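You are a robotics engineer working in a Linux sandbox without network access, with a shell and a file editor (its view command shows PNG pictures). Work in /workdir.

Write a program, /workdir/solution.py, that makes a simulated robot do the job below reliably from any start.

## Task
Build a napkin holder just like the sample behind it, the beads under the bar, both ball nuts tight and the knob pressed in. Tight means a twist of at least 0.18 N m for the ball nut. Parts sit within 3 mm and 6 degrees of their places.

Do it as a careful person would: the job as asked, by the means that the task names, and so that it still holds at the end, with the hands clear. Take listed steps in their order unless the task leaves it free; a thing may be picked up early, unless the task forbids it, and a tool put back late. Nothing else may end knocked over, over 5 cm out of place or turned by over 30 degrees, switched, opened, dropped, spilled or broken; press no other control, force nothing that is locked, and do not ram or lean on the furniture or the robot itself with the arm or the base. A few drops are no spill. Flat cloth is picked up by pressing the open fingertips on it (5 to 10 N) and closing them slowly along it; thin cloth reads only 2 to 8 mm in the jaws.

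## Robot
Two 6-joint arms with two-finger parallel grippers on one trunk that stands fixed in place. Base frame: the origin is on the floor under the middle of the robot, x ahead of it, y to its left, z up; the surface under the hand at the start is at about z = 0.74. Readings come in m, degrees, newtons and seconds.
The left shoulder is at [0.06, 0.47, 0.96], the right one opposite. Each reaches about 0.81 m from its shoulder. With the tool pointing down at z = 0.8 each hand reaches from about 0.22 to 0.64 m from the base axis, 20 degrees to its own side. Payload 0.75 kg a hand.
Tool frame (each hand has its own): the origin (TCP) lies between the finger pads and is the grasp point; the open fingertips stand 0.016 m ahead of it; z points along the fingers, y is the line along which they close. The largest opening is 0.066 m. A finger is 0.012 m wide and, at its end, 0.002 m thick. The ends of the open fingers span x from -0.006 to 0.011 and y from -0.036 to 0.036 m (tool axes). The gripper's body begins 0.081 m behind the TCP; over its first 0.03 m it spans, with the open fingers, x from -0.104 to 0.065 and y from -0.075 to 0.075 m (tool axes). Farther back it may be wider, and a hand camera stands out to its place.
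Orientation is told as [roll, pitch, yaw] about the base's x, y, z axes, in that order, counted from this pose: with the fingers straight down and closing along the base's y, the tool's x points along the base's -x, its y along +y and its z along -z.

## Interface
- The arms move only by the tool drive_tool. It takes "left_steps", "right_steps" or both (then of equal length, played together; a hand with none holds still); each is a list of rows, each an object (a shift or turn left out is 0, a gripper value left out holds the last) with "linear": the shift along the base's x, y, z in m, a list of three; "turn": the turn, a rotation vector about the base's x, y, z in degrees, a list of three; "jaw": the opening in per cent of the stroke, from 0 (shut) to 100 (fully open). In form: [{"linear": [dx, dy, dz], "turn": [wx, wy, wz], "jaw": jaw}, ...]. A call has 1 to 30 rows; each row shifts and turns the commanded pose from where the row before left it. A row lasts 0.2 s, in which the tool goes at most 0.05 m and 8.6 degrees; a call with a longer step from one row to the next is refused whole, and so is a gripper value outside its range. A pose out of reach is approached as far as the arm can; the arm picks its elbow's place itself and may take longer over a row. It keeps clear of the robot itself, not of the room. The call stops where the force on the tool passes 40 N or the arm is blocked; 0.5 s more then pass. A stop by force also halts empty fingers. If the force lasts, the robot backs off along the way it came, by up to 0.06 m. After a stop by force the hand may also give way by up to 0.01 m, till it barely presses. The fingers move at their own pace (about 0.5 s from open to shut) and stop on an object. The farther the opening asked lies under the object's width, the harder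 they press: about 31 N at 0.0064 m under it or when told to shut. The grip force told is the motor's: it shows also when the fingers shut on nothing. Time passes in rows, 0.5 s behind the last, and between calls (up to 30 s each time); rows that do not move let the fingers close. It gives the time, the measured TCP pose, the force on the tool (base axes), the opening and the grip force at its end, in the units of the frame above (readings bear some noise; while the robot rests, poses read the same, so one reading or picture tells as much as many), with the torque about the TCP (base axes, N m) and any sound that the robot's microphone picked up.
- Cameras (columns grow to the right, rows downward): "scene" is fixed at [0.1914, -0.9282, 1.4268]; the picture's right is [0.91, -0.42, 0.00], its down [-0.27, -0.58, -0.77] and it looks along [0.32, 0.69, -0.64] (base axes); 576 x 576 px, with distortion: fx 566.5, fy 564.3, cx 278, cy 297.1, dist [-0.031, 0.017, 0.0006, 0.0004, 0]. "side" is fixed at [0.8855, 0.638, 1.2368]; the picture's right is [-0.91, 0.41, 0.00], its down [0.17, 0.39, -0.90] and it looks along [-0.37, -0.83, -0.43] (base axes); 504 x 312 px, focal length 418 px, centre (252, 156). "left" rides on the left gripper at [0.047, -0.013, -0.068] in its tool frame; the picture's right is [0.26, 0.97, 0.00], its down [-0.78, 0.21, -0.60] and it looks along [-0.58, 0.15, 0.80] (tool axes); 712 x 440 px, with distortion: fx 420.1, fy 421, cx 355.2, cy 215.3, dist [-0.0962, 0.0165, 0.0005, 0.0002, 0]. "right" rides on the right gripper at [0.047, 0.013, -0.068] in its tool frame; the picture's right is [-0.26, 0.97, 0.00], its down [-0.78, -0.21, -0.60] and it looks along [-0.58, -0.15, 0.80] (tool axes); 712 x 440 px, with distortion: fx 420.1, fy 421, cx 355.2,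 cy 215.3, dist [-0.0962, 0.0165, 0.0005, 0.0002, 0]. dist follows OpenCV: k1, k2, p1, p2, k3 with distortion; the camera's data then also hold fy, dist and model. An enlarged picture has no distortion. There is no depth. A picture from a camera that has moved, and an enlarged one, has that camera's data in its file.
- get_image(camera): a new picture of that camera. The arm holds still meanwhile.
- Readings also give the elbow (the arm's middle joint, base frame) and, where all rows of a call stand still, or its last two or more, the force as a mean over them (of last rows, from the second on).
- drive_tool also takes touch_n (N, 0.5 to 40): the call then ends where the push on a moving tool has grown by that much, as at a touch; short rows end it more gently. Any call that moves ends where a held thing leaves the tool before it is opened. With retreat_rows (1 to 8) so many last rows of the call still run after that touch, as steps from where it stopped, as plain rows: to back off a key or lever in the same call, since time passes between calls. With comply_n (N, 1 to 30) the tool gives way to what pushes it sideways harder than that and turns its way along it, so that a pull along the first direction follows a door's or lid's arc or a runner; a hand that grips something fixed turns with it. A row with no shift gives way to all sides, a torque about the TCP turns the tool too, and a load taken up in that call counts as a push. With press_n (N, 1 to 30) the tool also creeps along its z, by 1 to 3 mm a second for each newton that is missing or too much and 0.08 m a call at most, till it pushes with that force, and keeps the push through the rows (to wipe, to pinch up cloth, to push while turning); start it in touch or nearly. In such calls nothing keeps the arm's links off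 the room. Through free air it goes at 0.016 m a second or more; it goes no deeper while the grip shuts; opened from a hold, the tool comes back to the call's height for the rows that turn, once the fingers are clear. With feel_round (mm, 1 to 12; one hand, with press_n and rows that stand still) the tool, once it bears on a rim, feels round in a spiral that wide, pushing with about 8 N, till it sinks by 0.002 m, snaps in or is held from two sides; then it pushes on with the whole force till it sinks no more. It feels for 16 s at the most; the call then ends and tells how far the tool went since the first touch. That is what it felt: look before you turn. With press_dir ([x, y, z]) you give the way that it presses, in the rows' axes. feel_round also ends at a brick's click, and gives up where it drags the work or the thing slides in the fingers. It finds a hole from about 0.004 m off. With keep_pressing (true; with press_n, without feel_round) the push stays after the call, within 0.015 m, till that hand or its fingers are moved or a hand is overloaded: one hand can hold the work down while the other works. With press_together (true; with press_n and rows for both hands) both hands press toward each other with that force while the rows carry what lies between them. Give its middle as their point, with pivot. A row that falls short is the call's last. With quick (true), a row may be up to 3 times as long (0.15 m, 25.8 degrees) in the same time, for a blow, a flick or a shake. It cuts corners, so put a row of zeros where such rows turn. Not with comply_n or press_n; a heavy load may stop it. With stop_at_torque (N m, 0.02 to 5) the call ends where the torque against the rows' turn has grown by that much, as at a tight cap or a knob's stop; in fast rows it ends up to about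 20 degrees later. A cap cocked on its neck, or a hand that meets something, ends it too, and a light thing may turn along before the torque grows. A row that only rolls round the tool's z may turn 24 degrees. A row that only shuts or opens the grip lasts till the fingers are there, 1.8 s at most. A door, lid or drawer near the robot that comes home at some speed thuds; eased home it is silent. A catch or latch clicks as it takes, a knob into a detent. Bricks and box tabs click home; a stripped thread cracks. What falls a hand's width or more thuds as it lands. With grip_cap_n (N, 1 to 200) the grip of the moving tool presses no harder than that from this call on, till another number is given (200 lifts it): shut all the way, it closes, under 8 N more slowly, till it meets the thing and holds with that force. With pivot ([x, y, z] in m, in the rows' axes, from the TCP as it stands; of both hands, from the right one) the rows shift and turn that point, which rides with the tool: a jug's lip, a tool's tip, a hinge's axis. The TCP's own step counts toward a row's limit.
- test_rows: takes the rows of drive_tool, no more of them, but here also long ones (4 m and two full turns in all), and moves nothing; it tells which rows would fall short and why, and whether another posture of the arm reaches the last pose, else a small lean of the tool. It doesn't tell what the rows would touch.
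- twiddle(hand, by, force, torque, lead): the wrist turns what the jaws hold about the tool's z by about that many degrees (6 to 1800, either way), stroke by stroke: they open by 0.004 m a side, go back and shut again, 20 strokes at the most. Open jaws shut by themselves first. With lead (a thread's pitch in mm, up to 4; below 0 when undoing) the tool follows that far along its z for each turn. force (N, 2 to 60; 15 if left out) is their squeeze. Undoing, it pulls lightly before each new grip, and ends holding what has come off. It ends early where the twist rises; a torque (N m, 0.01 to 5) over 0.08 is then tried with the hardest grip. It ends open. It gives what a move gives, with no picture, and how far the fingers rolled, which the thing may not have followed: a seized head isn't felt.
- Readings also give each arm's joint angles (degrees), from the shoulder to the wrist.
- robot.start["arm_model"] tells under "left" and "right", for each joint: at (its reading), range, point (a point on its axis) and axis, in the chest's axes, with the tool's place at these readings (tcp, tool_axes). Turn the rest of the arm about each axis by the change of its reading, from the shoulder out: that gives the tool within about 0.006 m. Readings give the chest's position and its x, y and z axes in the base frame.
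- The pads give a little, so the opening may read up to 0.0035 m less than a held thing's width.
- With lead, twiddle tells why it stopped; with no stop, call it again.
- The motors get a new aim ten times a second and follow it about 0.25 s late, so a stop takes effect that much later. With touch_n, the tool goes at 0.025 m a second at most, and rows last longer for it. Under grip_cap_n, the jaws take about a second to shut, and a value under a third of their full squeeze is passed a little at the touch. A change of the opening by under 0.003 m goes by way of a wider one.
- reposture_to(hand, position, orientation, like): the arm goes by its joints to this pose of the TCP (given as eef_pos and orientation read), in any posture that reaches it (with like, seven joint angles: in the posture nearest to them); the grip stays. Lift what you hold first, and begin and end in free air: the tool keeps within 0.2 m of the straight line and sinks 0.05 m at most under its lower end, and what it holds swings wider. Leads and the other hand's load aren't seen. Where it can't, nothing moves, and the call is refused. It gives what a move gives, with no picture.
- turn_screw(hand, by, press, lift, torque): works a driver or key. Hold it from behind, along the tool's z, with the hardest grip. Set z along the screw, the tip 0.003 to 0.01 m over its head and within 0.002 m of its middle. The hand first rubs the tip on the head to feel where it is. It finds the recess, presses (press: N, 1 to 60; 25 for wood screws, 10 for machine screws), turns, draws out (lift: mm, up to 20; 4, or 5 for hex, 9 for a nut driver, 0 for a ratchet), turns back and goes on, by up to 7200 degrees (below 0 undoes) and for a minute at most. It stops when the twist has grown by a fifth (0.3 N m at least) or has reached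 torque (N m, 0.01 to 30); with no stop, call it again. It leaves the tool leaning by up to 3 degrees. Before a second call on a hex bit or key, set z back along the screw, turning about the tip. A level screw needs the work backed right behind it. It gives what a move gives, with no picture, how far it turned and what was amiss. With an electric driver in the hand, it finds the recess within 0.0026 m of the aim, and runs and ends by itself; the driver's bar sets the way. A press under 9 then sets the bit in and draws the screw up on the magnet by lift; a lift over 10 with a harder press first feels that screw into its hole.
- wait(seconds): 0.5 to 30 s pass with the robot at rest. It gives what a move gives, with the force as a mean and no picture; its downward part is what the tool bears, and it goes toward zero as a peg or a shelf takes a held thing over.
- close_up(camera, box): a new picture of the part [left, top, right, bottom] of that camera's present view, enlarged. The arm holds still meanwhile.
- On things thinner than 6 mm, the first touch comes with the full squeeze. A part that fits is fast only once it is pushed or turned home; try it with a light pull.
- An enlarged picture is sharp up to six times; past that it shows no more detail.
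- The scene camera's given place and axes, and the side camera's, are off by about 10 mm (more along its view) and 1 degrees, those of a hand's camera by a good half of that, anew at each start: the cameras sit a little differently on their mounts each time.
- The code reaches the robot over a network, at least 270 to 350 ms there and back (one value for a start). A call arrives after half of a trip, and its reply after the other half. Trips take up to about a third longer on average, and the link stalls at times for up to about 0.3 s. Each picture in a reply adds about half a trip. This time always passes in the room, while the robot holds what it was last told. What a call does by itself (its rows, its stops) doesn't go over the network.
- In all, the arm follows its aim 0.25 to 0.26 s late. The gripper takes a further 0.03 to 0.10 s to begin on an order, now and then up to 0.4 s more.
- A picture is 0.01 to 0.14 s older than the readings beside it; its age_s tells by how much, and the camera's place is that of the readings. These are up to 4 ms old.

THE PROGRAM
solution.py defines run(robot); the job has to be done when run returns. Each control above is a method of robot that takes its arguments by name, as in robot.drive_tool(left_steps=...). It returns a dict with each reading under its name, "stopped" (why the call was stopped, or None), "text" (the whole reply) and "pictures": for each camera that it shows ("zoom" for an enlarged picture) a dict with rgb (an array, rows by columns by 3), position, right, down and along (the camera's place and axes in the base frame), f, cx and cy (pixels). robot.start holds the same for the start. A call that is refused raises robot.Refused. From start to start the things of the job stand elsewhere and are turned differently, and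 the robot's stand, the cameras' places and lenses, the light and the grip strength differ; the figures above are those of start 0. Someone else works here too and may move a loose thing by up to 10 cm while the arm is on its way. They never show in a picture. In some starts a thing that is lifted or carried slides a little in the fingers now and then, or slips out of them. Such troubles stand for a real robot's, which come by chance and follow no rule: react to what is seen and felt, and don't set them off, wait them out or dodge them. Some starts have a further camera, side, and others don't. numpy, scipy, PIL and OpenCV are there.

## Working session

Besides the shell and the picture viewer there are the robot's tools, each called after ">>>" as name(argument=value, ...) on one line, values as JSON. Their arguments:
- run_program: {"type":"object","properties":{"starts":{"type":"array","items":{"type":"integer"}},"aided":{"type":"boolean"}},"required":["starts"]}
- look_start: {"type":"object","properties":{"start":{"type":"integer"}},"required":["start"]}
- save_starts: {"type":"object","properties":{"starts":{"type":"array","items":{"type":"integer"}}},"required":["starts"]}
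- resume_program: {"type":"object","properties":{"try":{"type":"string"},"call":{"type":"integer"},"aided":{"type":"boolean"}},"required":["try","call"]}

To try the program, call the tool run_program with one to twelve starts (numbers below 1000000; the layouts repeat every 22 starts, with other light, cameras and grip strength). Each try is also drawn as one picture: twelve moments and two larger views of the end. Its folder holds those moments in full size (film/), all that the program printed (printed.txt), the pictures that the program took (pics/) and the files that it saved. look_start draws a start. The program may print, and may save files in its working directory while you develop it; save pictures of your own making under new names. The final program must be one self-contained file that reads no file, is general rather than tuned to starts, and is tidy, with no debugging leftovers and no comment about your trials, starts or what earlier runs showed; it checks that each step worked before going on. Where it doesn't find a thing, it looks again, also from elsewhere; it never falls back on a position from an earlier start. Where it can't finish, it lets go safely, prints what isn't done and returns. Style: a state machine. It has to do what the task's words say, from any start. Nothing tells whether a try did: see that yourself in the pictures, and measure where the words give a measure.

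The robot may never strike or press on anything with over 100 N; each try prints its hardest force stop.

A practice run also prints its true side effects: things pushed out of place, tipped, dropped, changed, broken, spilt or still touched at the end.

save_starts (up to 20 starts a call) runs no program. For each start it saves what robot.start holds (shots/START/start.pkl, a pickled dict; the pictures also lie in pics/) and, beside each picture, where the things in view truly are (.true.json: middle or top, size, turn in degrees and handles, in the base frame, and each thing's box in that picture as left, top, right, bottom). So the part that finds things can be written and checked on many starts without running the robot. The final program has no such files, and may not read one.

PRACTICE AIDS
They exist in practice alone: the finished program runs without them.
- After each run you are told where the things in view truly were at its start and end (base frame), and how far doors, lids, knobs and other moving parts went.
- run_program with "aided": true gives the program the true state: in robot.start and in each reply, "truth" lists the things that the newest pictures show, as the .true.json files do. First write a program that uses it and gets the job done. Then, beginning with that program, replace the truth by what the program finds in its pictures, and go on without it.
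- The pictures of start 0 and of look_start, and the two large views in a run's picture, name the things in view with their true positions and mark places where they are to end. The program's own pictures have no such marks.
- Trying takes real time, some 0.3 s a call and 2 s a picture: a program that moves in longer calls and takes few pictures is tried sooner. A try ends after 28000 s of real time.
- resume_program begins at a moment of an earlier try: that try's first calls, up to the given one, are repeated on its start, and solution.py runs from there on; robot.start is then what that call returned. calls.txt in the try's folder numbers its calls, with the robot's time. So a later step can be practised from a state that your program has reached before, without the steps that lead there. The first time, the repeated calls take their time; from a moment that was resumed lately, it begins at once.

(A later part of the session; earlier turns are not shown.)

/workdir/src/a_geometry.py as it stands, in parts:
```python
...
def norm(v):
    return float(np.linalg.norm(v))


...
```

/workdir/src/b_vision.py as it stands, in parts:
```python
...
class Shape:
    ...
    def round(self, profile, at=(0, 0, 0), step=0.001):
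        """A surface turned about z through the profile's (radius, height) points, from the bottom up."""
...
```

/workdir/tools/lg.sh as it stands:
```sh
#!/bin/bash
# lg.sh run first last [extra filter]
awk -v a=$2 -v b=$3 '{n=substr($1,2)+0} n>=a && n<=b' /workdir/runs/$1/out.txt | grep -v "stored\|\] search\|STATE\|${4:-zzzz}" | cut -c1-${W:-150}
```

```bash
cd /workdir; grep -n "TROUBLE" runs/030_start*/out.txt | cut -c1-120; n=$(grep -m1 "rack is not where" runs/030_start6616/out.txt | sed 's/^\[\([0-9]*\)\].*/\1/'); W=150 tools/lg.sh 030_start6616 $((n-26)) $((n+16))
```

```text
runs/030_start6600/out.txt:154:[133] TROUBLE the bar cannot be put there as it is held
runs/030_start6603/out.txt:752:[811] TROUBLE the ball nut is not on its rod
runs/030_start6603/out.txt:816:[909] TROUBLE the ball nut slipped out of the fingers
runs/030_start6603/out.txt:955:[980] TROUBLE a ball nut is nowhere to be seen
runs/030_start6603/out.txt:1091:[1049] TROUBLE a ball nut is nowhere to be seen
runs/030_start6605/out.txt:85:[57] TROUBLE a collar is not where it was
runs/030_start6605/out.txt:229:[203] TROUBLE the bar slipped out of the fingers
runs/030_start6605/out.txt:255:[231] TROUBLE the fingers did not close on the bar
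runs/030_start6605/out.txt:666:[649] TROUBLE the rail slipped out of the fingers
runs/030_start6605/out.txt:671:[650] TROUBLE stopped in row 1 (right hand): the held thing left the tool; the commanded 
runs/030_start6605/out.txt:701:[676] TROUBLE the rail slipped out of the fingers
runs/030_start6607/out.txt:670:[714] TROUBLE the knob slipped out of the fingers
runs/030_start6607/out.txt:688:[739] TROUBLE the fingers did not close on the knob
runs/030_start6607/out.txt:705:[762] TROUBLE the fingers did not close on the knob
runs/030_start6607/out.txt:722:[783] TROUBLE the fingers did not close on the knob
runs/030_start6612/out.txt:221:[138] TROUBLE a collar is not where it was
runs/030_start6612/out.txt:637:[500] TROUBLE the fingers did not get down beside the pale spindle
runs/030_start6612/out.txt:815:[684] TROUBLE the left hand cannot get there
runs/030_start6612/out.txt:909:[810] TROUBLE the name plate does not go in
runs/030_start6612/out.txt:974:[871] TROUBLE the name plate is not in its place
runs/030_start6612/out.txt:999:[887] TROUBLE a name plate is not where it was
runs/030_start6614/out.txt:722:[684] TROUBLE a collar is not where it was
runs/030_start6614/out.txt:747:[708] TROUBLE a collar is not where it was
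runs/030_start6615/out.txt:185:[162] TROUBLE the base is not where it was
runs/030_start6615/out.txt:364:[387] TROUBLE the pale spindle does not go in
runs/030_start6615/out.txt:429:[437] TROUBLE the base is not where it was
runs/030_start6615/out.txt:612:[647] TROUBLE the dark spindle does not go in
runs/030_start6615/out.txt:746:[819] TROUBLE the dark spindle does not go in
runs/030_start6615/out.txt:860:[961] TROUBLE the base is not where it was
runs/030_start6615/out.txt:1043:[1158] TROUBLE the pale spindle does not go in
runs/030_start6615/out.txt:1129:[1293] TROUBLE the pale spindle does not go in
runs/030_start6615/out.txt:1330:[1509] TROUBLE a rail is not where it was
runs/030_start6615/out.txt:1453:[1632] TROUBLE the fingers did not get down beside the collar
runs/030_start6615/out.txt:1531:[1730] TROUBLE the fingers do not come to stand about the ball nut
runs/030_start6615/out.txt:1581:[1814] TROUBLE a ball nut is not where it was
runs/030_start6616/out.txt:212:[187] TROUBLE the rack is not where it was
runs/030_start6616/out.txt:228:[197] TROUBLE the rack is not where it was
runs/030_start6618/out.txt:651:[646] TROUBLE a ball nut is not where it was
runs/030_start6620/out.txt:121:[104] TROUBLE the bar slipped out of the fingers
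runs/030_start6620/out.txt:126:[105] TROUBLE stopped in row 1 (right hand): the held thing left the tool; the commanded 
runs/030_start6620/out.txt:484:[490] TROUBLE the fingers did not close on the rail
[161] sink [ 1.03  0.33 -0.77] [-1.  -0.1  5.4] 0.0
[162] sink [ 0.72  0.32 -1.31] [-0.4  0.6  4.8] 2.5
[163] sink [-1.04 -0.61 -4.79] [2.1 0.  1.4] 5.0
[164] in [-1.3  -0.71  0.02 -0.14  0.11 -0.07] [ 0.7 -0.6  5.4]
[164] before [ 453.32 -246.82  814.19]
[165] push [ 453.44 -246.69  814.02] [ 1.4  1.6 11.6]
[169] look right base 0.88/128/1
[169] inspect pale spindle 0.74 0.87/90 [ 0.21  0.02 -0.51  0.19  0.59 -0.  ]
[169] CHECK pale spindle -0.5
[169] MOVE pale spindle left 0.0/5.4 False [0.48 0.18 0.79] [0.42 0.07 0.79]
[169] go right [ 0.26 -0.57  1.05] room 14 2 1
[170] go left [0.47 0.2  0.86] room 15 1 1
[172] look left rack 0.79/121/1
[172] refind pale spindle 0.86 0.86/109 [ 0.01 -0.4   0.05  0.11  0.1  -0.  ]
[175]   settle 2 [-0.41  0.2   0.5 ] [ 0.09  0.07 -0.09]
[176]   settle 0 [-0.26 -0.24 -0.5 ] [ 0.13  0.16 -0.17]
[177] down [-0.54  1.01 -1.79 -0.01 -0.05  0.24] [0.1 0.3 1.1]
[178] grip 11.6 32.4 [-0.83  1.54 -1.9   0.1  -0.    0.17] [-1.8  1.4  1.3]
[179] lift [-0.16  0.6  18.79  0.    0.01  0.01] [ 0.4 -0.5 -3.3]
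[179] go left [0.42 0.07 0.81] room 35 5 4
[181] look left
[181] hold pale spindle [(0.82, 78)] [ 0.11  0.05 -0.9   0.13 -0.04 -0.01]
[181] go left [0.42 0.07 0.86] room 26 1 1
[183] look left
[183] go left [0.42 0.08 0.86] room 43 1 1
[185] look left
[185] go left [0.42 0.08 0.89] room 30 1 1
[187] look left
[187] TROUBLE the rack is not where it was
[187] go left [0.35 0.19 1.02] room 43 1 1
[189] look left rack 1.00/75/4
[189] MOVE pale spindle left 0.0/5.4 False [0.35 0.19 1.  ] [0.42 0.07 0.79]
[189] go left [0.42 0.07 0.81] room 26 1 2
[191] look left
[191] hold pale spindle [(0.84, 81)] [ 0.    0.01 -0.19 -0.06 -0.2   0.01]
[191] go left [0.42 0.07 0.86] room 25 1 1
[193] look left
[193] go left [0.42 0.08 0.86] room 43 1 1
[195] look left
[195] go left [0.42 0.07 0.93] room 41 1 1
[197] look left
[197] TROUBLE the rack is not where it was
[197] go left [0.35 0.19 1.02] room 80 1 1
[199] look left rack 1.00/76/0
[199] MOVE pale spindle left 0.0/5.4 False [0.35 0.19 1.01] [0.42 0.07 0.79]
[199] go left [0.42 0.07 0.81] room 24 1 2
[201] look left
[201] hold pale spindle [(0.84, 82)] [ 0.23 -0.04 -0.28  0.    0.03  0.01]
[201] go left [0.42 0.07 0.89] room 25 1 1
[203] look left rack 0.62/104/1
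[203] go left [0.42 0.07 0.83] room 33 1 1
```

```bash
cd /workdir; cat src/j_planner.py
```

```text
# ---------------------------------------------------------------- choosing grasps and routes


def finger_points():
    """Points on the fingers, y counted from the pads: with each its side, and whether it is taken with the fingers open."""
    rows, knots = [], (-62, -34, -28, 16)
    for z in (16, 11, 4, -6, -18, -30, -45, -62):
        back, front, inner, outer = (np.interp(z, knots, values) for values in (
            (-24, -19, -17.5, -1.9), (26, 24, 17, 8.1), (5, 4.5, 4.2, 0), (36, 33, 21, 1.6)))
        rows += [(x * MM, side * y * MM, z * MM, side, opened) for x in np.linspace(back, front, 3 + (z < -10)) for side in (-1, 1)
                 for y, opened in ((inner, 0), ((inner + outer) / 2, 0.5), (outer, 1))]
    return np.array(rows)


FINGERS = finger_points()
BODY = np.array([(x, y, z) for xs, half, z in (((-35, -17, 0, 17, 35), 75, -81), ((-104, -86, -68, -50), 38, -92),
                                               ((30, 48, 67), 38, -66), ((85,), 38, -105))
                 for x in xs for y in np.linspace(-half, half, half // 9 + 1)]) * MM
RODS = np.array([(-ROD_X, 0, 0), (ROD_X, 0, 0)])
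HOLES = np.array([(x, y, 0) for x in (-ROD_X, ROD_X) for y in HOLES_Y])
BASE_AREA = np.array(list(itertools.product(np.linspace(-98, 98, 29), np.linspace(-78, 78, 23), [0]))) * MM
UPRIGHT = np.array([pose(R=R) for R in turns(15)])
POKES = sum((pinch(0, 1.5, tilt) for tilt in (-30, 0, 10, 20, 30, 40, 50)), [])
DROPS = mm(0, 3, 6)     # how far over its place a part may be let go, if the fingers stick out below it
SHOVES = 16         # how often a part is moved in the hope that it can then be taken
AWKWARD = 9.0       # a take that costs more is better avoided
DETOUR = 4.0        # what it is worth to do without setting a part down on its way


def spread_out(poses, points):
    """The points as each of a stack of poses places them."""
    return points @ poses[:, :3, :3].transpose(0, 2, 1) + poses[:, None, :3, 3]


def marks_of(seat):
    """Points on the seat's fixture that a hand's camera had better see."""
    return apply(seat.fixture.T, BASE_AREA[::17]) if seat else None


def hand_points(poses, widths, gaps):
    sideways = FINGERS[:, 3] * (np.reshape(widths, (-1, 1)) / 2 + np.reshape(gaps, (-1, 1)) * FINGERS[:, 4])
    return spread_out(poses, FINGERS[:, :3]) + sideways[..., None] * poses[:, None, :3, 1], spread_out(poses, BODY)


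def crowding(relief, poses, widths, gaps, tight=False):
    """How little room the hand has at each pose; infinite where it has none, unless it may be a tight fit."""
    fingers, body = hand_points(poses, widths, gaps)
    cost = np.zeros(len(poses))
    for room, weight in zip(relief.rooms(fingers, 0, 1, 2, 3, 7), (20, 8, 3, 1.5, 0.5)):
        cost += np.where(room < -0.0006, weight, 0)
        cost += np.where(room < (-0.0018 if tight else -0.0006), math.inf if weight == 20 else 0, 0)
    for room, weight in zip(relief.rooms(body, 6 if tight else 9, 19), (math.inf, 1)):
        cost += np.where(room < 0.003, weight, 0)
    return cost


def options(arm, poses, grasps, relief, lift, like=None, marks=None, tight=False):
    """For each grasp that the arm can make on a part at one of these poses, and lift from there: its cost and the tool's pose.

    Poses turned like a given one are preferred, and those from which the camera sees the marks."""
    grasps = list(grasps)
    if not grasps:
        return {}
    tools = poses[None] @ np.array([grasp.T for grasp in grasps])[:, None]
    cost = np.where(tools[..., 2, 2] < -0.3, 1 + tools[..., 2, 2], np.inf)
    for height in (0, lift + 0.018):
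        live = np.isfinite(cost)
        cost[live] += arm.strain(shifted(tools[live], UP * height), 4 * DEG * tight)
    if like is not None:
        cost += 3 - (tools[..., :3, :3] * like[:3, :3]).sum((-1, -2))
    live = np.isfinite(cost)
    if marks is not None:
        cost[live] += 8 * np.maximum(0.2 - arm.outlook(shifted(tools[live], UP * lift), marks), 0)
    widths, gaps = np.array([(grasp.width, grasp.gap) for grasp in grasps])[np.nonzero(live)[0]].T
    cost[live] += crowding(relief, tools[live], widths, gaps, tight)
    return {grasp: (cost[i, j], tools[i, j]) for i, (grasp, j) in enumerate(zip(grasps, cost.argmin(1))) if np.isfinite(cost[i, j])}


class Move:
    """A part to be taken with a grasp, and where it is to go: one of some poses, in a seat or free, for good or for now."""

    def __init__(self, cost, arm, part, grasp, taking):
        self.cost, self.arm, self.part, self.grasp, self.taking = cost, arm, part, grasp, taking
        self.effort = cost
        self.spot = self.seat = self.shift = None
        self.final = False

    def to(self, cost, spot, seat=None, final=False):
        move = copy.copy(self)
        move.cost, move.spot, move.seat, move.final = self.cost + cost, spot, seat, final
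        return move


def cheapest(moves):
    return min((move for move in moves if move), key=lambda move: move.cost, default=None)


class Planner:
    """Chooses which arm takes which part in which way, and where the base has to stand for that."""

    def __init__(self, world, arms):
        self.world, self.arms = world, arms

    def distances(self, points):
        return np.stack([np.linalg.norm((points - arm.shoulder)[..., :2], axis=-1) for arm in self.arms])

    def urgency(self, seat):
        """Sorts seats: filled ones first, then those far from the rack for spindles, and for the rest those hardest to reach."""
        place = seat.T[:3, 3]
        return not seat.part, -(norm(place - self.world.rack.T[:3, 3]) if seat.kind in SPINDLES else self.distances(place).min())

    def takes(self, arm, part, relief, grasps=None, like=None):
        """The best way for the arm to get each plain grasp on the part."""
        if part.arm:
            grasp = Grasp(inv(part.local), part.grasp.width, 0.0, part.grasp.fitting)
            return {grasp: Move(0.0, arm, part, grasp, None)} if part.arm is arm else {}
        found = {}
        for grasp, (cost, T) in options(arm, part.T @ part.kind.alike, grasps or part.kind.grasps, relief, 0.022, like).items():
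            plain = grasp.plain
            cost += plain.cost + grasp.cost * (grasp is not plain) + 2 * part.failed.count((arm, plain))
            found[plain] = cheapest([found.get(plain), Move(cost, arm, part, grasp, T)])
        return found

    def all_takes(self, parts):
        """For each arm, the best way to get each plain grasp on any of the parts; and the relief with them all."""
        ground = Relief(self.world.things(*parts))
        lying = [part for part in parts if not part.arm]
        found = {arm: {} for arm in self.arms}
        for part in parts:
            relief = Relief([other for other in lying if other is not part], ground)
            for arm in self.arms:
                for plain, move in self.takes(arm, part, relief).items():
                    found[arm][plain] = cheapest([found[arm].get(plain), move])
        return found, Relief(lying, ground) if len(parts) > 1 else ground

    def releases(self, kind, spot, seat, topple):
        """The poses in which a part may be let go at a spot: as it is to lie, or aslant, so that it falls over into that."""
        if seat or not topple or kind is PLATE or kind is NUT:
            return spot @ kind.alike
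        poses = [spot @ pose(R=rot(axis * angle * DEG)) for axis in np.eye(3)[:1 + kind.round] for angle in (-38, 38)]
        floor = apply(spot, kind.bulk)[:, 2].min()
        return np.vstack([shifted(T, UP * (floor - apply(T, kind.bulk)[:, 2].min())) @ kind.alike for T in poses])

    def puts(self, takes, spot, seat, relief, topple=False):
        """The best of these takes that lets the part go at the spot."""
        if not takes:
            return None
        first = next(iter(takes.values()))
        lift = seat.entries[0] + 0.005 if seat else 0.022
        for drop in DROPS[:None if first.part.arm and not seat else 1]:
            found = options(first.arm, shifted(self.releases(first.part.kind, spot, seat, topple), UP * drop), takes, relief, lift)
            if found:
                return cheapest(takes[plain].to(cost + 2 * topple + 500 * drop, T @ inv(plain.T), seat)
                                for plain, (cost, T) in found.items())
        return None

    def spots(self, kind, arms, near, relief, allowed=None):
        """Free places within these arms' reach where a part can be left, the handiest first, as (pose, seat)."""
        world = self.world
        which = [self.arms.index(arm) for arm in arms]

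        def score(points):
            distance = self.distances(points)[which]
            return (np.maximum(distance.max(0) - 0.44, 0) + np.maximum(0.36 - distance.min(0), 0)
                    + 0.1 * np.linalg.norm((points - near)[..., :2], axis=-1))
        if not kind.stands:
            sockets = [seat for seat in world.stores + world.seats if seat.kind in SPINDLES and kind in SPINDLES and not seat.part]
            return [(seat.T, seat) for seat in sorted(sockets, key=lambda seat: score(seat.T[:3, 3]))[:6]]
        points = np.array(list(itertools.product(np.arange(WORK[0][0], 0.7, 0.015), np.arange(WORK[0][1], WORK[1][1], 0.015), [0])))
        points = points[world.beyond(points) < -0.005]
        points[:, 2] = relief.top(points)
        points = points[(points[:, 2] < BASE_Z + MM) & (relief.top(points, 19) < points[:, 2] + MM)]
        sole = np.array(list(itertools.product(*(np.linspace(a - 0.007, b + 0.007, int((b - a) / 0.009) + 3)
                                                 for a, b in zip(kind.low[:2], kind.high[:2])), [0])))
        found, chosen = [], []
        for point in points[np.argsort(score(points))[:900]]:
            if all(norm(point - other) > 0.028 for other in chosen):
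                poses = np.array([pose(point, R) @ kind.rests[0] for R in turns(180 if kind.round else 20, 180)])
                soles = spread_out(poses, sole)
                free = ((np.abs(relief.top(soles, 7) - point[2]) < MM) & (np.abs(relief.top(soles) - point[2]) < MM)).all(1)
                free &= (world.beyond(soles) < 0.01).all(1) & (allowed(soles).all(1) if allowed else True)
                found += [(T, None) for T in poses[free]]
                chosen += [point] * int(free.any())
                if len(chosen) == 10 or len(found) > 40:
                    break
        return found

    def route(self, seat):
        """The next move on the best way to fill a seat: straight into it, or to a place where the part is taken anew."""
        kind = seat.kind
        parts = [part for part in self.world.parts if part.kind is kind and not part.done and part.local is not None]
        takes, relief = self.all_takes([part for part in parts if part.arm] or
                                       [part for part in parts if norm((part.T - seat.T)[:2, 3]) < 0.012] or parts)
        lift, best, seating = seat.entries[0] + 0.005, None, {}
        fitting = [grasp for grasp in kind.grasps if grasp.fitting and grasp.plain is grasp]
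        for arm in self.arms:
            held = [grasp for grasp in takes[arm] if grasp.fitting and grasp not in fitting]
            seating[arm] = options(arm, seat.T @ kind.alike, fitting + held, relief, lift, marks=marks_of(seat))
            best = cheapest([best] + [takes[arm][grasp].to(cost, seat.T, seat, True) for grasp, (cost, _) in seating[arm].items()
                                      if grasp in takes[arm]])
        for first, second in itertools.product(self.arms, repeat=2):
            onward = {grasp: cost + grasp.cost for grasp, (cost, _) in seating[second].items() if grasp in fitting}
            if not takes[first] or not onward:
                continue
            least = DETOUR + cheapest(takes[first].values()).cost + min(onward.values())
            if best and best.cost < least + 1:
                continue
            for spot, socket in self.spots(kind, (first, second), seat.T[:3, 3], relief):
                again = options(second, spot @ kind.alike, onward, relief, 0.022) if socket is not seat else {}
                if again:
                    rest = DETOUR + min(cost + onward[grasp] for grasp, (cost, _) in again.items())
                    move = self.puts(takes[first], spot, socket, relief)
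                    if not move or move.cost > cheapest(takes[first].values()).cost + 5:
                        move = cheapest([move, self.puts(takes[first], spot, socket, relief, True)])
                    best = cheapest([best, move and move.to(rest, move.spot, socket)])
        return best

    def stow(self, part, allowed=None):
        """The best move that leaves a part at a free and handy place."""
        takes, relief = self.all_takes([part])
        return cheapest(self.puts(takes[arm], spot, socket, relief, topple) for arm in self.arms if takes[arm]
                        for spot, socket in self.spots(part.kind, [arm], part.T[:3, 3], relief, allowed)[:12]
                        for topple in (False, True))

    # bringing awkward parts within reach

    def prospect(self, kind, T, relief):
        """What it would cost to take a part that lies at T."""
        ghost = Part(kind)
        ghost.move(T)
        return min([move.cost for arm in self.arms for move in self.takes(arm, ghost, relief).values()] + [2 * AWKWARD])

    def surroundings(self, part):
        """The relief that will surround a part when its turn comes."""
        world = self.world
        turn = next(i for i, seat in enumerate(world.seats) if seat.kind is part.kind)
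        earlier = [seat for seat in world.seats[:turn] if not seat.part]
        relief = Relief(world.things(part, *(other for other in world.parts if not other.done
                                             and any(other.kind is seat.kind for seat in earlier))))
        for seat in earlier:
            relief.add(seat.kind.shape, seat.T)
        return relief

    def stranded(self):
        """The loose parts that could hardly be taken when their turn comes."""
        return [part for part in self.world.things(*self.world.fixtures) if not part.seat and part.shoves < 6
                and (part.stuck or self.prospect(part.kind, part.T, self.surroundings(part)) > AWKWARD)]

    def remoteness(self, part, relief, later):
        """Tells for a shift how far the part would then still have to be drawn, round what is in its way, to lie handy."""
        steps = np.arange(-40, 41) * 0.009
        shifts = np.stack(np.broadcast_arrays(steps[:, None], steps, 0.0), -1)
        bodies, places = apply(part.T, 0.88 * part.kind.bulk) + shifts[:, :, None], part.T[:3, 3] + shifts
        distance = self.distances(places).min(0)
        free = (relief.rooms(bodies, 0)[0] > -0.0015) & (distance < 0.74) & (self.world.beyond(places) < 0.09)
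        way = np.where(free & (later.rooms(bodies, 15)[0] > -0.002), 3 * np.maximum(distance - 0.55, 0), 1.0)
        for _ in range(70):
            way = np.where(free, np.minimum(way, cv2.erode(way, cv2.getStructuringElement(cv2.MORPH_CROSS, (3, 3))) + 0.009), 1.0)
        way = cv2.erode(way, np.ones((3, 3), np.uint8))
        return lambda shift: way[tuple(np.round(shift[:2] / 0.009).astype(int) + 40)]

    def drag(self, part):
        """The best way to draw a part to where it can be taken. A ring on its edge is drawn so that it falls flat."""
        world, kind, T = self.world, part.kind, part.T
        relief, later = Relief(world.things(part)), self.surroundings(part)
        rolls = kind.round and abs(T[2, 2]) < 0.7
        topples, body = rolls and kind.length < 0.02, apply(T, 0.88 * kind.bulk)
        top = T[:3, 3] + UP * (kind.bulk * (np.abs(T[2, :3]) > 0.5) @ T[2, :3]).max()
        touches = np.vstack([pose(top) @ UPRIGHT @ grasp.T for grasp in POKES])
        best, remoteness = None, self.remoteness(part, relief, later)
        for direction in (heading(a * DEG) for a in range(0, 360, 20)):
            if rolls and abs(direction @ T[:3, 2]) < 0.85:
                continue
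            effort = 0.0
            for step in range(4 if topples else 13):
                shift = direction * 0.009 * step
                way = shifted(touches, shift)
                strain = [arm.strain(way) + arm.strain(shifted(way, UP * 0.035)) for arm in self.arms]
                effort = np.maximum(effort, strain + crowding(relief, way, 0.0, 0.0) + 1 + way[:, 2, 2])
                if (np.isinf(effort.min()) or step and relief.rooms(body + shift, 0)[0] < -0.0015
                        or world.beyond(top + shift) > max(world.beyond(top), 0) + 0.03):
                    break
                if step in ((3,) if topples else (2, 4, 6, 9, 12)):
                    end = relief.lay(kind, pose(top + shift / 2) if topples else shifted(T, shift))
                    hemmed = sum(later.rooms(apply(end, kind.bulk), margin)[0] < -0.002 for margin in (3, 7, 15, 23))
                    which, touch = np.unravel_index(effort.argmin(), effort.shape)
                    move = Move(0.5 * effort.min(), self.arms[which], part, None, touches[touch])
                    move.shift = shift
                    rest = self.prospect(kind, end, later) + hemmed + 40 * remoteness(shift) * (not topples)
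                    best = cheapest([best, move.to(rest + 15 * norm(shift), end)])
        return best

    # bringing the base within reach

    def hindrance(self, poses):
        """How much the base's rods, at each of these poses, would stand in the way of a hand that reaches out for a stuck part."""
        rods, cost = spread_out(poses, RODS)[..., :2], np.zeros(len(poses))
        for place in (part.T[:3, 3] for part in self.world.things(*self.world.fixtures) if part.stuck):
            inward = min(((arm.shoulder - place)[:2] for arm in self.arms), key=norm)
            lane = place[:2] + np.clip((rods - place[:2]) @ unit(inward), 0, 0.2)[..., None] * unit(inward)
            cost += 300 * np.maximum(0.095 - np.linalg.norm(rods - lane, axis=-1), 0).sum(1) * (norm(inward) > 0.6)
        return cost

    def unhandiness(self, poses):
        """How badly the arms could work on the base at each of these poses."""
        world = self.world
        rods, holes = self.distances(spread_out(poses, RODS)), self.distances(spread_out(poses, HOLES))
        shared = np.minimum(holes.max(0).min(1), self.distances(np.array([seat.T[:3, 3] for seat in world.stores[:8]])).max(0).min())
        nut_side = self.distances(world.tray.T[:3, 3]).argmin()
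        return (150 * np.maximum(rods.min(0) - 0.558, 0).sum(1) + 12 * np.maximum(rods[nut_side] - 0.558, 0).sum(1)
                + 2 * (rods.min(0) > 0.564).sum(1) + 100 * np.maximum(rods[nut_side] - 0.62, 0).sum(1)
                + 50 * np.maximum(holes.min(0) - 0.635, 0).sum(1) + 50 * np.maximum(shared - 0.635, 0))

    def shortfall(self, poses):
        """How far, with the base at each of these poses, the next seats would be from the arms that can get at their parts."""
        world, costs = self.world, []
        for seat, part in itertools.product(world.stage, world.things(*world.fixtures)):
            if part.kind is seat.kind and not part.done:
                reach = self.distances(part.T[:3, 3])
                distance = self.distances(spread_out(poses, seat.local[None, :3, 3]))[reach < max(reach.min(), 0.64) + MM]
                costs.append(150 * np.maximum(distance.min(0)[:, 0] - 0.548, 0))
        return np.min(costs or [np.zeros(len(poses))], 0)

    def pulls(self, flaw, gain):
        """The pulls on its rods that best rid the base's place of a flaw, each as the rod's index and the base's pose after it.

        There are none unless they gain that much."""
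        world = self.world
        rim = BASE_AREA[(np.abs(BASE_AREA[:, :2]) > mm(97, 77)).any(1)][::2]

        def badness(poses):
            overhang = np.maximum(world.beyond(spread_out(poses, rim)).max(1) - 0.025, 0)
            return flaw(poses) + self.hindrance(poses) + 150 * overhang
        best = badness(world.base.T[None])[0] - gain, []
        if best[0] < 0:
            return []
        fixed = Relief(world.fixtures[1:])
        loose = Relief([part for part in world.things(*world.fixtures) if not part.seat and part.T[2, 3] < TABLE_Z + 0.0215])
        steps = np.array([0.015 * heading(a * DEG) for a in range(0, 360, 20)])
        poses, spent, histories = world.base.T[None], np.zeros(1), [[]]
        for _ in range(16):
            parent, rod, step = (index.ravel() for index in np.indices((len(poses), 2, len(steps))))
            lever_arm = np.einsum("nij,nj->ni", poses[parent, :3, :3], RODS[rod])
            grip = poses[parent, :3, 3] + lever_arm + steps[step]
            turn = np.cross(lever_arm, steps[step])[:, 2] / (0.11 ** 2 + ROD_X ** 2)
            new = poses[parent]
            new[:, :3, :3] = Rotation.from_rotvec(np.outer(turn, UP)).as_matrix() @ new[:, :3, :3]
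            new[:, :3, 3] = grip - np.einsum("nij,nj->ni", new[:, :3, :3], RODS[rod])
            outline, far = spread_out(new, rim), self.distances(grip).min(0)
            cost = spent[parent] + 0.06 + 5 * np.maximum(far - 0.66, 0) + 0.15 * (loose.top(outline, 7) > TABLE_Z).any(1)
            cost += [0.5 * bool(histories[p] and histories[p][-1][0] != r) for p, r in zip(parent, rod)]
            for margin, weight in ((3, 5.0), (7, 0.5), (15, 0.1)):
                cost += weight * (fixed.top(outline, margin) > TABLE_Z).any(1)
            cost += np.where((far > 0.73) | (world.beyond(spread_out(new, RODS)).max(1) > 0.015), np.inf, 0)
            total = cost + badness(new)
            order = np.argsort(total)[:np.isfinite(total).sum()]
            if not len(order):
                break
            cells = np.round(np.c_[new[order, :2, 3] / 0.008, np.arctan2(new[order, 1, 0], new[order, 0, 0]) / (4 * DEG)])
            order = order[np.sort(np.unique(cells, axis=0, return_index=True)[1])][:150]
            poses, spent, histories = new[order], cost[order], [histories[parent[i]] + [(rod[i], new[i])] for i in order]
            best = min(best, (total[order[0]], histories[0]), key=lambda item: item[0])
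        return best[1]
```

```bash
cd /workdir; grep "hold name plate" runs/030_start*/out.txt runs/029_start*/out.txt | sed 's/runs\///; s/\/out.txt//; s/hold name plate//' | cut -c1-150 | awk '{print}' | head -120
```

```text
030_start6600:[547]  [(0.81, 60)] [ 0.03 -0.06  0.35  0.43 -0.4  -0.09]
030_start6600:[570]  [(0.99, 71)] [-0.3  -0.12  0.21 -0.97 -0.23 -0.04]
030_start6600:[575]  [(0.97, 73)] [-0.22 -0.04  0.41 -0.11 -0.34 -0.03]
030_start6603:[608]  [(0.81, 61)] [ 1.78 -0.75  0.68 -0.22 -1.3   0.47]
030_start6603:[628]  [(0.93, 72)] [-0.47  0.38  0.77  0.23 -0.79 -0.27]
030_start6603:[630]  [(0.95, 70)] [ 0.31 -0.05  0.19  0.11  0.2  -0.09]
030_start6605:[574]  [(0.92, 62)] [-0.06 -0.58  0.84  0.58 -0.26  0.22]
030_start6605:[593]  [(0.81, 36)] [-0.02  0.71  0.57  0.41 -0.08  0.09]
030_start6605:[595]  [(0.84, 36)] [-0.53  0.15 -0.3   0.04 -0.75 -0.26]
030_start6605:[602]  [(0.76, 36), (1.0, 48)] [ 1.51  0.59  4.62 -7.2   0.47  0.75]
030_start6605:[611]  [(0.98, 47)] [-0.67 -0.38  0.18  1.3  -1.23 -0.23]
030_start6605:[618]  [(0.99, 47)] [-0.21 -0.38  0.4   1.44 -0.39 -0.18]
030_start6605:[627]  [(0.82, 47)] [-0.25 -0.09  0.3   0.24 -1.04 -0.06]
030_start6607:[375]  [(0.95, 70)] [ 0.57 -0.2   1.34  0.5   2.09 -0.17]
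030_start6607:[393]  [(0.95, 72)] [-0.72  0.14  1.04 -1.31 -0.27 -0.05]
030_start6607:[395]  [(0.95, 72)] [-0.08 -0.2   1.03 -0.1   0.31  0.15]
030_start6608:[599]  [(0.97, 56)] [ 0.1   0.13  0.55  0.03 -0.09 -0.19]
030_start6608:[601]  [(0.96, 57)] [-0.04  0.06  0.26 -0.26 -0.2   0.1 ]
030_start6612:[666]  [(0.38, 32), (0.78, 52)] [ 5.39 -0.65  6.18  0.49  8.47  0.93]
030_start6612:[668]  [(0.49, 51), (0.51, 50), (0.51, 51)] [ 0.16 -0.1  -0.24  0.29 -1.02 -0.55]
030_start6612:[677]  [(0.12, 54), (0.2, 49), (0.0, 0)] [-3.85 -0.61  1.08  2.78 -2.09 -2.65]
030_start6612:[683]  [(0.2, 53), (0.7, 35)] [-5.81 -2.09  0.12  2.38 16.55  3.34]
030_start6612:[688]  [(0.34, 31), (0.94, 54)] [ 8.92  2.98  3.05 -3.33 -9.   -4.13]
030_start6612:[705]  [(0.86, 36)] [-0.17 -0.06 -0.2   0.36 -0.25  0.04]
030_start6612:[707]  [(0.25, 37), (0.25, 36), (0.58, 13)] [-19.52   1.27   6.79   0.69  -7.    -4.37]
030_start6612:[718]  [(0.24, 19), (0.47, 15), (0.0, 0)] [ 2.73  2.82 -2.85 -3.68  0.91 -1.39]
030_start6612:[730]  [(0.45, 22), (0.43, 26), (0.42, 27)] [ 1.6   0.36  0.9  -0.06  1.24 -0.05]
030_start6612:[740]  [(0.36, 9), (0.41, 9), (0.36, 10)] [-1.74  0.03 -1.81 -0.07 -1.8   0.04]
030_start6612:[749]  [(0.24, 17), (0.3, 17), (0.23, 22)] [ 0.55  0.31  0.33 -0.23  0.5  -0.05]
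030_start6612:[754]  [(0.33, 13), (0.31, 14), (0.29, 16)] [-0.92  0.76 -1.4  -0.62 -1.02 -0.05]
030_start6612:[762]  [(0.4, 9), (0.31, 17), (0.37, 16)] [-1.46  0.5  -1.79 -0.38 -1.58 -0.06]
030_start6612:[772]  [(0.15, 11), (0.0, 0), (0.19, 12)] [-0.98  0.07 -1.04 -0.05 -1.02 -0.02]
030_start6612:[780]  [(0.36, 16), (0.39, 15), (0.52, 20)] [ 1.23  0.78 -4.28 -1.88 -1.26  0.16]
030_start6612:[789]  [(0.47, 21), (0.49, 19), (0.56, 16)] [ 1.41 -0.97  1.   -0.78  4.89  1.79]
030_start6612:[797]  [(0.14, 16), (0.0, 0), (0.0, 0)] [-0.59  0.14 -0.84  0.05 -0.75 -0.07]
030_start6612:[804]  [(0.21, 16), (0.0, 0), (0.21, 13)] [-0.43  0.12 -0.47 -0.06 -0.47 -0.05]
030_start6612:[814]  [(0.29, 16), (0.85, 39)] [17.41  0.22 -1.07  1.87  5.64 -0.5 ]
030_start6612:[834]  [(0.95, 28)] [ 0.11  0.07 -0.04 -0.02  0.12 -0.05]
030_start6612:[836]  [(0.28, 31), (0.59, 25), (0.3, 29)] [-9.15 -0.67  1.62  4.01 -4.24 -1.63]
030_start6612:[848]  [(0.44, 18), (0.57, 16), (0.77, 15)] [-14.97   0.11  17.41   0.47  -0.96  -0.56]
030_start6612:[922]  [(0.82, 33)] [ 0.54 -0.41  1.04  0.05  3.03  1.3 ]
030_start6612:[924]  [(0.62, 38), (0.55, 38), (0.6, 37)] [ 1.21 -0.06  0.05  0.99  0.45  0.58]
030_start6614:[397]  [(1.0, 50)] [ 0.48  0.24  0.14 -0.09  0.26 -0.62]
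030_start6614:[399]  [(0.99, 51)] [-0.03  0.05  0.12 -0.22 -0.68  0.01]
030_start6615:[1445]  [(0.93, 58)] [ 0.4   0.2   0.28  0.6   0.73 -0.19]
030_start6615:[1450]  [(0.84, 56)] [ 0.13  0.12  0.54 -0.06  0.5  -0.11]
030_start6616:[390]  [(0.9, 37)] [-0.43  0.28  0.24  0.23 -0.35  0.12]
030_start6616:[406]  [(0.97, 35)] [-0.15 -0.13  0.46 -0.11 -0.57 -0.22]
030_start6616:[411]  [(0.92, 35)] [-0.07 -0.11  0.51 -0.11 -0.84  0.12]
030_start6618:[376]  [(0.84, 81)] [ 0.16 -0.06  0.41  0.23  0.09  0.02]
030_start6618:[393]  [(0.89, 73)] [ 0.33 -0.07  0.35 -0.04 -0.5   0.37]
030_start6618:[395]  [(0.78, 75), (0.81, 79)] [-0.01 -0.1   0.43 -0.62  0.42 -0.13]
030_start6620:[412]  [(0.91, 59)] [-0.83  0.39 -0.03  0.17 -0.46 -0.41]
030_start6620:[429]  [(0.86, 63)] [0.23 0.62 0.27 0.02 0.26 0.3 ]
030_start6620:[431]  [(0.86, 64)] [-0.05  0.05  0.03 -0.16 -0.04 -0.07]
030_start6621:[410]  [(0.9, 77)] [ 0.16 -0.21  0.56 -0.15 -0.33 -0.18]
030_start6621:[426]  [(0.94, 63)] [-0.76  0.22  0.54 -0.17 -0.33  0.  ]
030_start6621:[431]  [(0.89, 63)] [-0.21 -0.03  0.28  0.14 -0.3  -0.2 ]
029_start4400:[693]  [(0.9, 72)] [ 0.48 -0.18  1.    0.39  1.91  0.08]
029_start4400:[738]  [(0.52, 78), (0.97, 70)] [ 5.85 -0.17  8.31 -0.69 -2.56 -0.06]
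029_start4400:[740]  [(0.95, 71)] [-0.18  0.02  0.41 -0.18 -0.23  0.01]
029_start4401:[368]  [(0.9, 30)] [ 0.72 -0.11  0.48  0.32 -0.   -0.26]
029_start4401:[370]  [(0.95, 31)] [ 0.03  0.06 -0.01  0.13 -0.19 -0.09]
029_start4402:[507]  [(0.9, 66)] [0.39 0.01 0.12 0.3  0.32 0.  ]
029_start4402:[528]  [(0.89, 71)] [ 0.54  0.24  1.35 -0.77 -0.02  0.04]
029_start4402:[530]  [(0.94, 67)] [ 0.03 -0.02  0.14  0.2  -0.29  0.05]
029_start4404:[342]  [(0.97, 63)] [-0.04 -0.14  0.64 -0.04 -0.2   0.17]
029_start4404:[357]  [(0.95, 41)] [-0.05 -0.11  0.56  0.14 -1.07  0.05]
029_start4404:[362]  [(1.0, 39)] [-0.04 -0.06  0.45 -0.18 -0.66 -0.12]
029_start4406:[472]  [(0.91, 67)] [-0.44  0.02  0.16 -0.18 -0.8   0.2 ]
029_start4406:[477]  [(0.91, 64)] [ 0.34 -0.05  0.53 -0.02  0.96  0.04]
029_start4408:[623]  [(0.94, 52)] [ 0.52  0.24  0.09 -0.23 -0.46  0.  ]
029_start4408:[625]  [(0.88, 53)] [-0.03  0.07  0.48 -0.01 -0.39  0.11]
029_start4409:[458]  [(0.93, 48)] [ 0.85 -0.36  0.24 -0.61 -0.29  0.2 ]
029_start4409:[463]  [(0.89, 49)] [-0.04 -0.08  0.2   0.17  0.24 -0.18]
029_start4410:[348]  [(0.47, 52), (0.86, 49)] [ 4.13  0.94  6.15 -0.83  9.51 -1.78]
029_start4410:[350]  [(0.88, 48)] [ 0.2  -0.31  0.23  0.6   0.72  0.31]
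029_start4411:[531]  [(1.0, 46)] [ 1.14 -0.39  0.96  0.47  0.69  0.15]
029_start4411:[533]  [(0.99, 44)] [-0.06 -0.08  0.34  0.06 -0.07  0.05]
029_start4412:[575]  [(0.51, 58), (0.97, 46)] [ 4.23 -0.51  6.18  0.76 16.41  0.34]
029_start4412:[592]  [(0.94, 46)] [-0.62  0.11  0.1  -0.12  0.81 -0.3 ]
029_start4412:[597]  [(0.94, 44)] [-0.02  0.08  0.3   0.16 -0.05 -0.22]
029_start4413:[585]  [(0.91, 80)] [ 0.59 -0.18  0.11  0.56  0.62  0.05]
029_start4413:[587]  [(0.86, 79)] [ 0.02 -0.   -0.16  0.09 -0.09  0.03]
029_start4417:[541]  [(0.98, 46)] [-0.45  0.05  0.42  0.23 -0.1  -0.05]
029_start4417:[559]  [(0.92, 67)] [ 0.17  0.13  0.78 -0.05  0.18  0.11]
029_start4417:[561]  [(0.86, 67)] [-0.06  0.    0.11 -0.32  0.01  0.04]
```

```bash
cd /workdir; cat > /tmp/h.py <<'E'
import glob,re,numpy as np
for f in sorted(glob.glob('/workdir/runs/02[789]_start*/out.txt')+glob.glob('/workdir/runs/030_start*/out.txt')):
    rows=[]
    for l in open(f):
        m=re.match(r'\[(\d+)\] hold (.*?) (\[\(.*\)\]) \[(.*)\]',l)
        if m: rows.append((int(m[1]),m[2],eval(m[3]),np.array(m[4].split(),float)))
        elif 'TROUBLE' in l: rows.append((int(l[1:l.index(']')]),'T',l.split('TROUBLE')[1].strip()[:40],None))
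    for i,(n,k,fits,d) in enumerate(rows):
        if k=='T': continue
        best=fits[0]
        for x in fits[1:]:
            if x[0]>best[0]+0.08: best=x
        if best[0]>0.5 and best is not fits[0] and (best[0]<0.86 or best[1]<40) and not('6612' in f and k=='name plate'):
            nx=rows[i+1] if i+1<len(rows) else None
            print(f[14:27],n,k,fits,np.round(d[:3],0),np.round(d[3:],0),'->',nx and (nx[0],nx[1][:4],nx[2], None if nx[3] is None else round(float(np.linalg.norm(nx[3][:3])),1)))
E
python3 /tmp/h.py | cut -c1-200
```

```text
028_start2202 250 pale spindle [(0.6, 123), (0.8, 127)] [ 1. -0.  3.] [-0.  1. -0.] -> (252, 'pale', [(0.66, 125), (0.67, 125), (0.67, 125)], 0.5)
028_start2205 483 pale spindle [(0.69, 115), (0.77, 111)] [0. 0. 1.] [-0. -2.  0.] -> (512, 'pale', [(0.83, 80)], 0.9)
028_start2215 198 pale spindle [(0.56, 131), (0.65, 117), (0.65, 129)] [ 8.  0. -7.] [-0.  5.  0.] -> (206, 'pale', [(0.52, 113), (0.62, 131), (0.64, 147)], 9.2)
028_start2215 206 pale spindle [(0.52, 113), (0.62, 131), (0.64, 147)] [-7. -0.  6.] [-0. -3. -0.] -> (228, 'dark', [(0.85, 83)], 0.6)
029_start4400 450 pale spindle [(0.43, 101), (0.84, 88)] [-0. -0.  0.] [-0. -9.  0.] -> (476, 'pale', [(0.73, 128), (0.73, 127)], 0.6)
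029_start4402 267 pale spindle [(0.62, 132), (0.81, 131)] [2. 0. 2.] [-0.  0. -0.] -> (269, 'pale', [(0.83, 130)], 0.3)
029_start4406 315 dark spindle [(0.51, 76), (0.72, 80)] [-1. -0.  7.] [-0. -3. -0.] -> (337, 'dark', [(0.86, 76)], 1.6)
030_start6621 316 pale spindle [(0.34, 122), (0.82, 108)] [10. -0.  8.] [-0.  7. -1.] -> (329, 'pale', [(0.81, 108)], 1.0)
```

```bash
cd /workdir; W=150 tools/lg.sh 030_start6603 785 830; echo; W=150 tools/lg.sh 030_start6607 705 810 "go \|settle"
```

```text
[785] grip 23.3 21.6 [-1.17  1.09  0.1   0.22  0.11  0.49] [0.2 0.5 1.7]
[786] lift [ 3.1   1.61 26.9   0.23 -0.15  0.7 ] [ 1.5  0.  -2.5]
[786] go right [ 0.51 -0.16  0.88] room 18 2 1
[789] look right base 0.80/835/17
[789] hold ball nut [(0.93, 44)] [ 0.77  0.12 -0.49  0.   -0.   -0.  ]
[791] look right base 0.78/827/8
[791] hold ball nut [(0.93, 44)] [ 0.31  0.11 -0.38  0.   -0.   -0.  ]
[794]   settle 3 [-0.07 -0.73 -0.79] [-0.04 -0.03  0.17]
[795] sink [ 0.01  0.34 -2.96] [ 1.2 -0.3  2.4] 0.0
[796] sink [ 0.57  0.45 -5.13] [1.7 0.  5.8] 2.5
[801] nut 0.95/64 [ 0.58 -0.03  6.23] in hand [ 1.22 -0.1   6.35]
[803] twist False q6 162 [-0.03 -0.04  0.07] [-4.9 -5.2  0.2] w 23.0
[806] nut 0.92/64 [ 0.73 -1.93  5.26] in hand [-0.55  1.73  7.8 ]
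[808] twist False q6 162 [0.07 0.09 0.06] [-2.9 -3.4  0.2] w 22.6
[811] nut 0.32/64 [ 2.79 -2.99  2.48] in hand [-1.94 -1.42 11.53]
[811] TROUBLE the ball nut is not on its rod
[811] go right [ 0.26 -0.57  1.05] room 23 2 1
[829] confirm base 0.83/612 [-20.73   6.68  -7.52   0.18   0.58   5.02]
[829] confirm rack 0.95/328 [ 1.53  1.36 -8.75  0.12  0.15 -0.09]
[829] confirm tray 1.00/248 [-0.31 -1.13 -0.48  0.07  0.17  0.02]
[829] go right [ 0.48 -0.22  0.96] room 110 1 1

[706] look right base 0.85/497/14
[706] inspect ball nut 0.81 0.93/64 [ 0.05 -0.25  0.53  0.18  0.04  0.  ]
[706] CHECK ball nut 0.5
[706] MOVE knob right 0.0/0.0 True [ 0.38 -0.39  0.76] [ 0.37 -0.15  0.78]
[709] look right
[709] refind knob 0.97 0.97/63 [ 1.06  0.09 -0.1   0.1  -0.49 -0.01]
[711] down [-0.2   1.11 -0.62 -0.05  0.26  0.41] [0.4 0.7 2.1]
[712] grip 20.4 29.5 [ 0.1   1.02 -0.67  0.08  0.23  0.27] [ 0.8 -1.1  9.8]
[713] lift [ 2.58  1.48 23.4   0.06  0.04  0.35] [-1.  -0.3 -2.9]
[714]   ! right stopped in row 8 (right hand): the held thing left the tool; the commanded pose is now the measured one {'stopped in row 8 (right hand
[714] TROUBLE the knob slipped out of the fingers
[728] confirm base 0.84/928 [-3.15  1.19 -8.4   0.08  0.46 -0.06]
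[728] confirm rack 0.92/335 [-0.69  0.68 -3.24 -0.11  0.21  0.04]
[728] confirm tray 0.99/247 [ 0.69 -0.2  -0.09 -0.02  0.12  0.08]
[728] MOVE knob right 0.0/0.0 True [ 0.41 -0.28  0.76] [ 0.37 -0.15  0.78]
[730] look right
[730] refind knob 0.54 0.59/74 [-5.2  -0.24 -0.41 -0.52  2.44  0.03]
[730]   other 0.84 0.52 0.53/70 [-4.57 -0.07 -0.61 -0.08  0.27  0.09]
[737] down [ 2.24  1.46  0.73  0.    0.01 -0.07] [0.6 1.  1.8]
[738] grip 14.6 29.4 [ 2.27  1.39  0.47  0.05 -0.08 -0.11] [ 0.9 -0.4  6.6]
[739] TROUBLE the fingers did not close on the knob
[753] confirm base 0.84/916 [-2.76  1.19 -6.96  0.06  0.46  0.07]
[753] confirm rack 0.92/332 [-0.58  0.9  -2.63 -0.14  0.21  0.06]
[753] confirm tray 0.99/244 [ 0.33 -0.17 -0.08 -0.02  0.12 -0.01]
[753] MOVE knob right 0.0/0.0 True [ 0.4  -0.28  0.76] [ 0.37 -0.15  0.78]
[755] look right
[755] refind knob 0.63 0.68/70 [-0.71  0.24 -0.39 -1.21  3.35  0.08]
[755]   other 0.97 0.62 0.65/56 [ 1.11  0.78 -0.8   0.48 -2.61  0.2 ]
[760] down [ 1.71  1.63  0.06  0.16 -0.38  0.13] [ 0.3 -0.1  3. ]
[761] grip 14.6 28.7 [ 1.62  1.08  0.34  0.16 -0.38  0.07] [0.3 0.1 7.2]
[762] TROUBLE the fingers did not close on the knob
[776] confirm base 0.84/919 [-2.49  1.08 -6.07  0.03  0.45  0.07]
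[776] confirm rack 0.92/332 [-0.48  0.86 -2.11 -0.15  0.2   0.07]
[776] confirm tray 0.99/243 [ 0.19 -0.1   0.05 -0.02  0.12  0.  ]
[776] MOVE knob right 0.1/0.2 True [ 0.4  -0.28  0.76] [ 0.37 -0.15  0.78]
[778] look right base 0.88/92/1
[778] refind knob 0.53 0.55/75 [ 0.23  0.49 -0.25  1.44 -2.13 -0.12]
[778]   other 0.86 0.49 0.51/75 [ 0.92  0.28  0.22  1.5  -5.59 -0.21]
[781] down [ 0.24  1.07  0.19 -0.04  0.01 -0.12] [ 0.7 -0.8  2. ]
[782] grip 14.8 29.2 [-0.18  1.05 -0.1   0.05  0.08  0.11] [-0.1 -0.7  5.2]
[783] TROUBLE the fingers did not close on the knob
[797] confirm base 0.84/925 [-2.09  1.56 -5.53  0.01  0.37  0.02]
[797] confirm rack 0.92/334 [-0.44  0.81 -1.84 -0.15  0.21  0.08]
[797] confirm tray 0.99/242 [ 0.13 -0.05  0.12 -0.03  0.12 -0.  ]
[797] MOVE knob right 0.6/1.0 True [ 0.4  -0.28  0.75] [ 0.37 -0.15  0.78]
[799] look right base 0.92/651/6
[799] refind knob 0.45 0.47/82 [ 0.5   1.95  0.02  2.9  -1.84 -0.31]
[799]   other 0.72 0.89 0.89/133 [   1.44    2.62   23.8  -179.69   -1.25    5.68]
[799] NO ROUTE knob
[799] LOOSEN knob [ 0.4  -0.28  0.78] [ 0.  0. -1.] None
[799] DRAG right 0.0/18.3 [-18.   0.   0.]
[802] look right
[802] refind knob 0.89 0.89/118 [-0.16 -0.22  0.01 -0.15 -0.41  0.05]
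[804] down [-0.27  0.76 -0.06 -0.12 -0.14 -0.04] [1.1 0.7 2.8]
[805] dragged [-22.88   4.89  -0.74   0.51  -0.37   0.26] [-18.   0.   0.] [1.2 2.2 5.5]
[808] look right base 0.88/751/10 tray 0.96/142/1
[808] refind knob 0.07 0.22/82 [-2.7  -3.01 -0.08 -0.32  0.49 -0.  ]
[808]   other 0.95 0.85 0.86/47 [ 21.21  -3.73 -23.17 179.93   1.21   0.  ]
[808] MOVE knob right 0.7/1.0 True [ 0.4  -0.28  0.76] [ 0.37 -0.15  0.78]
[810] look right base 0.88/555/4
[810] refind knob 0.44 0.47/82 [ 1.93 -0.83 -0.24  3.25  0.4  -0.02]
[810]   other 0.83 0.82 0.83/128 [   2.33    0.5    22.85 -179.86   -0.22   -0.04]
[810] NO ROUTE knob
[810] LOOSEN knob [ 0.4  -0.28  0.78] [ 0. -0. -1.] None
[810] DRAG right 0.0/18.3 [-18.   0.   0.]
```

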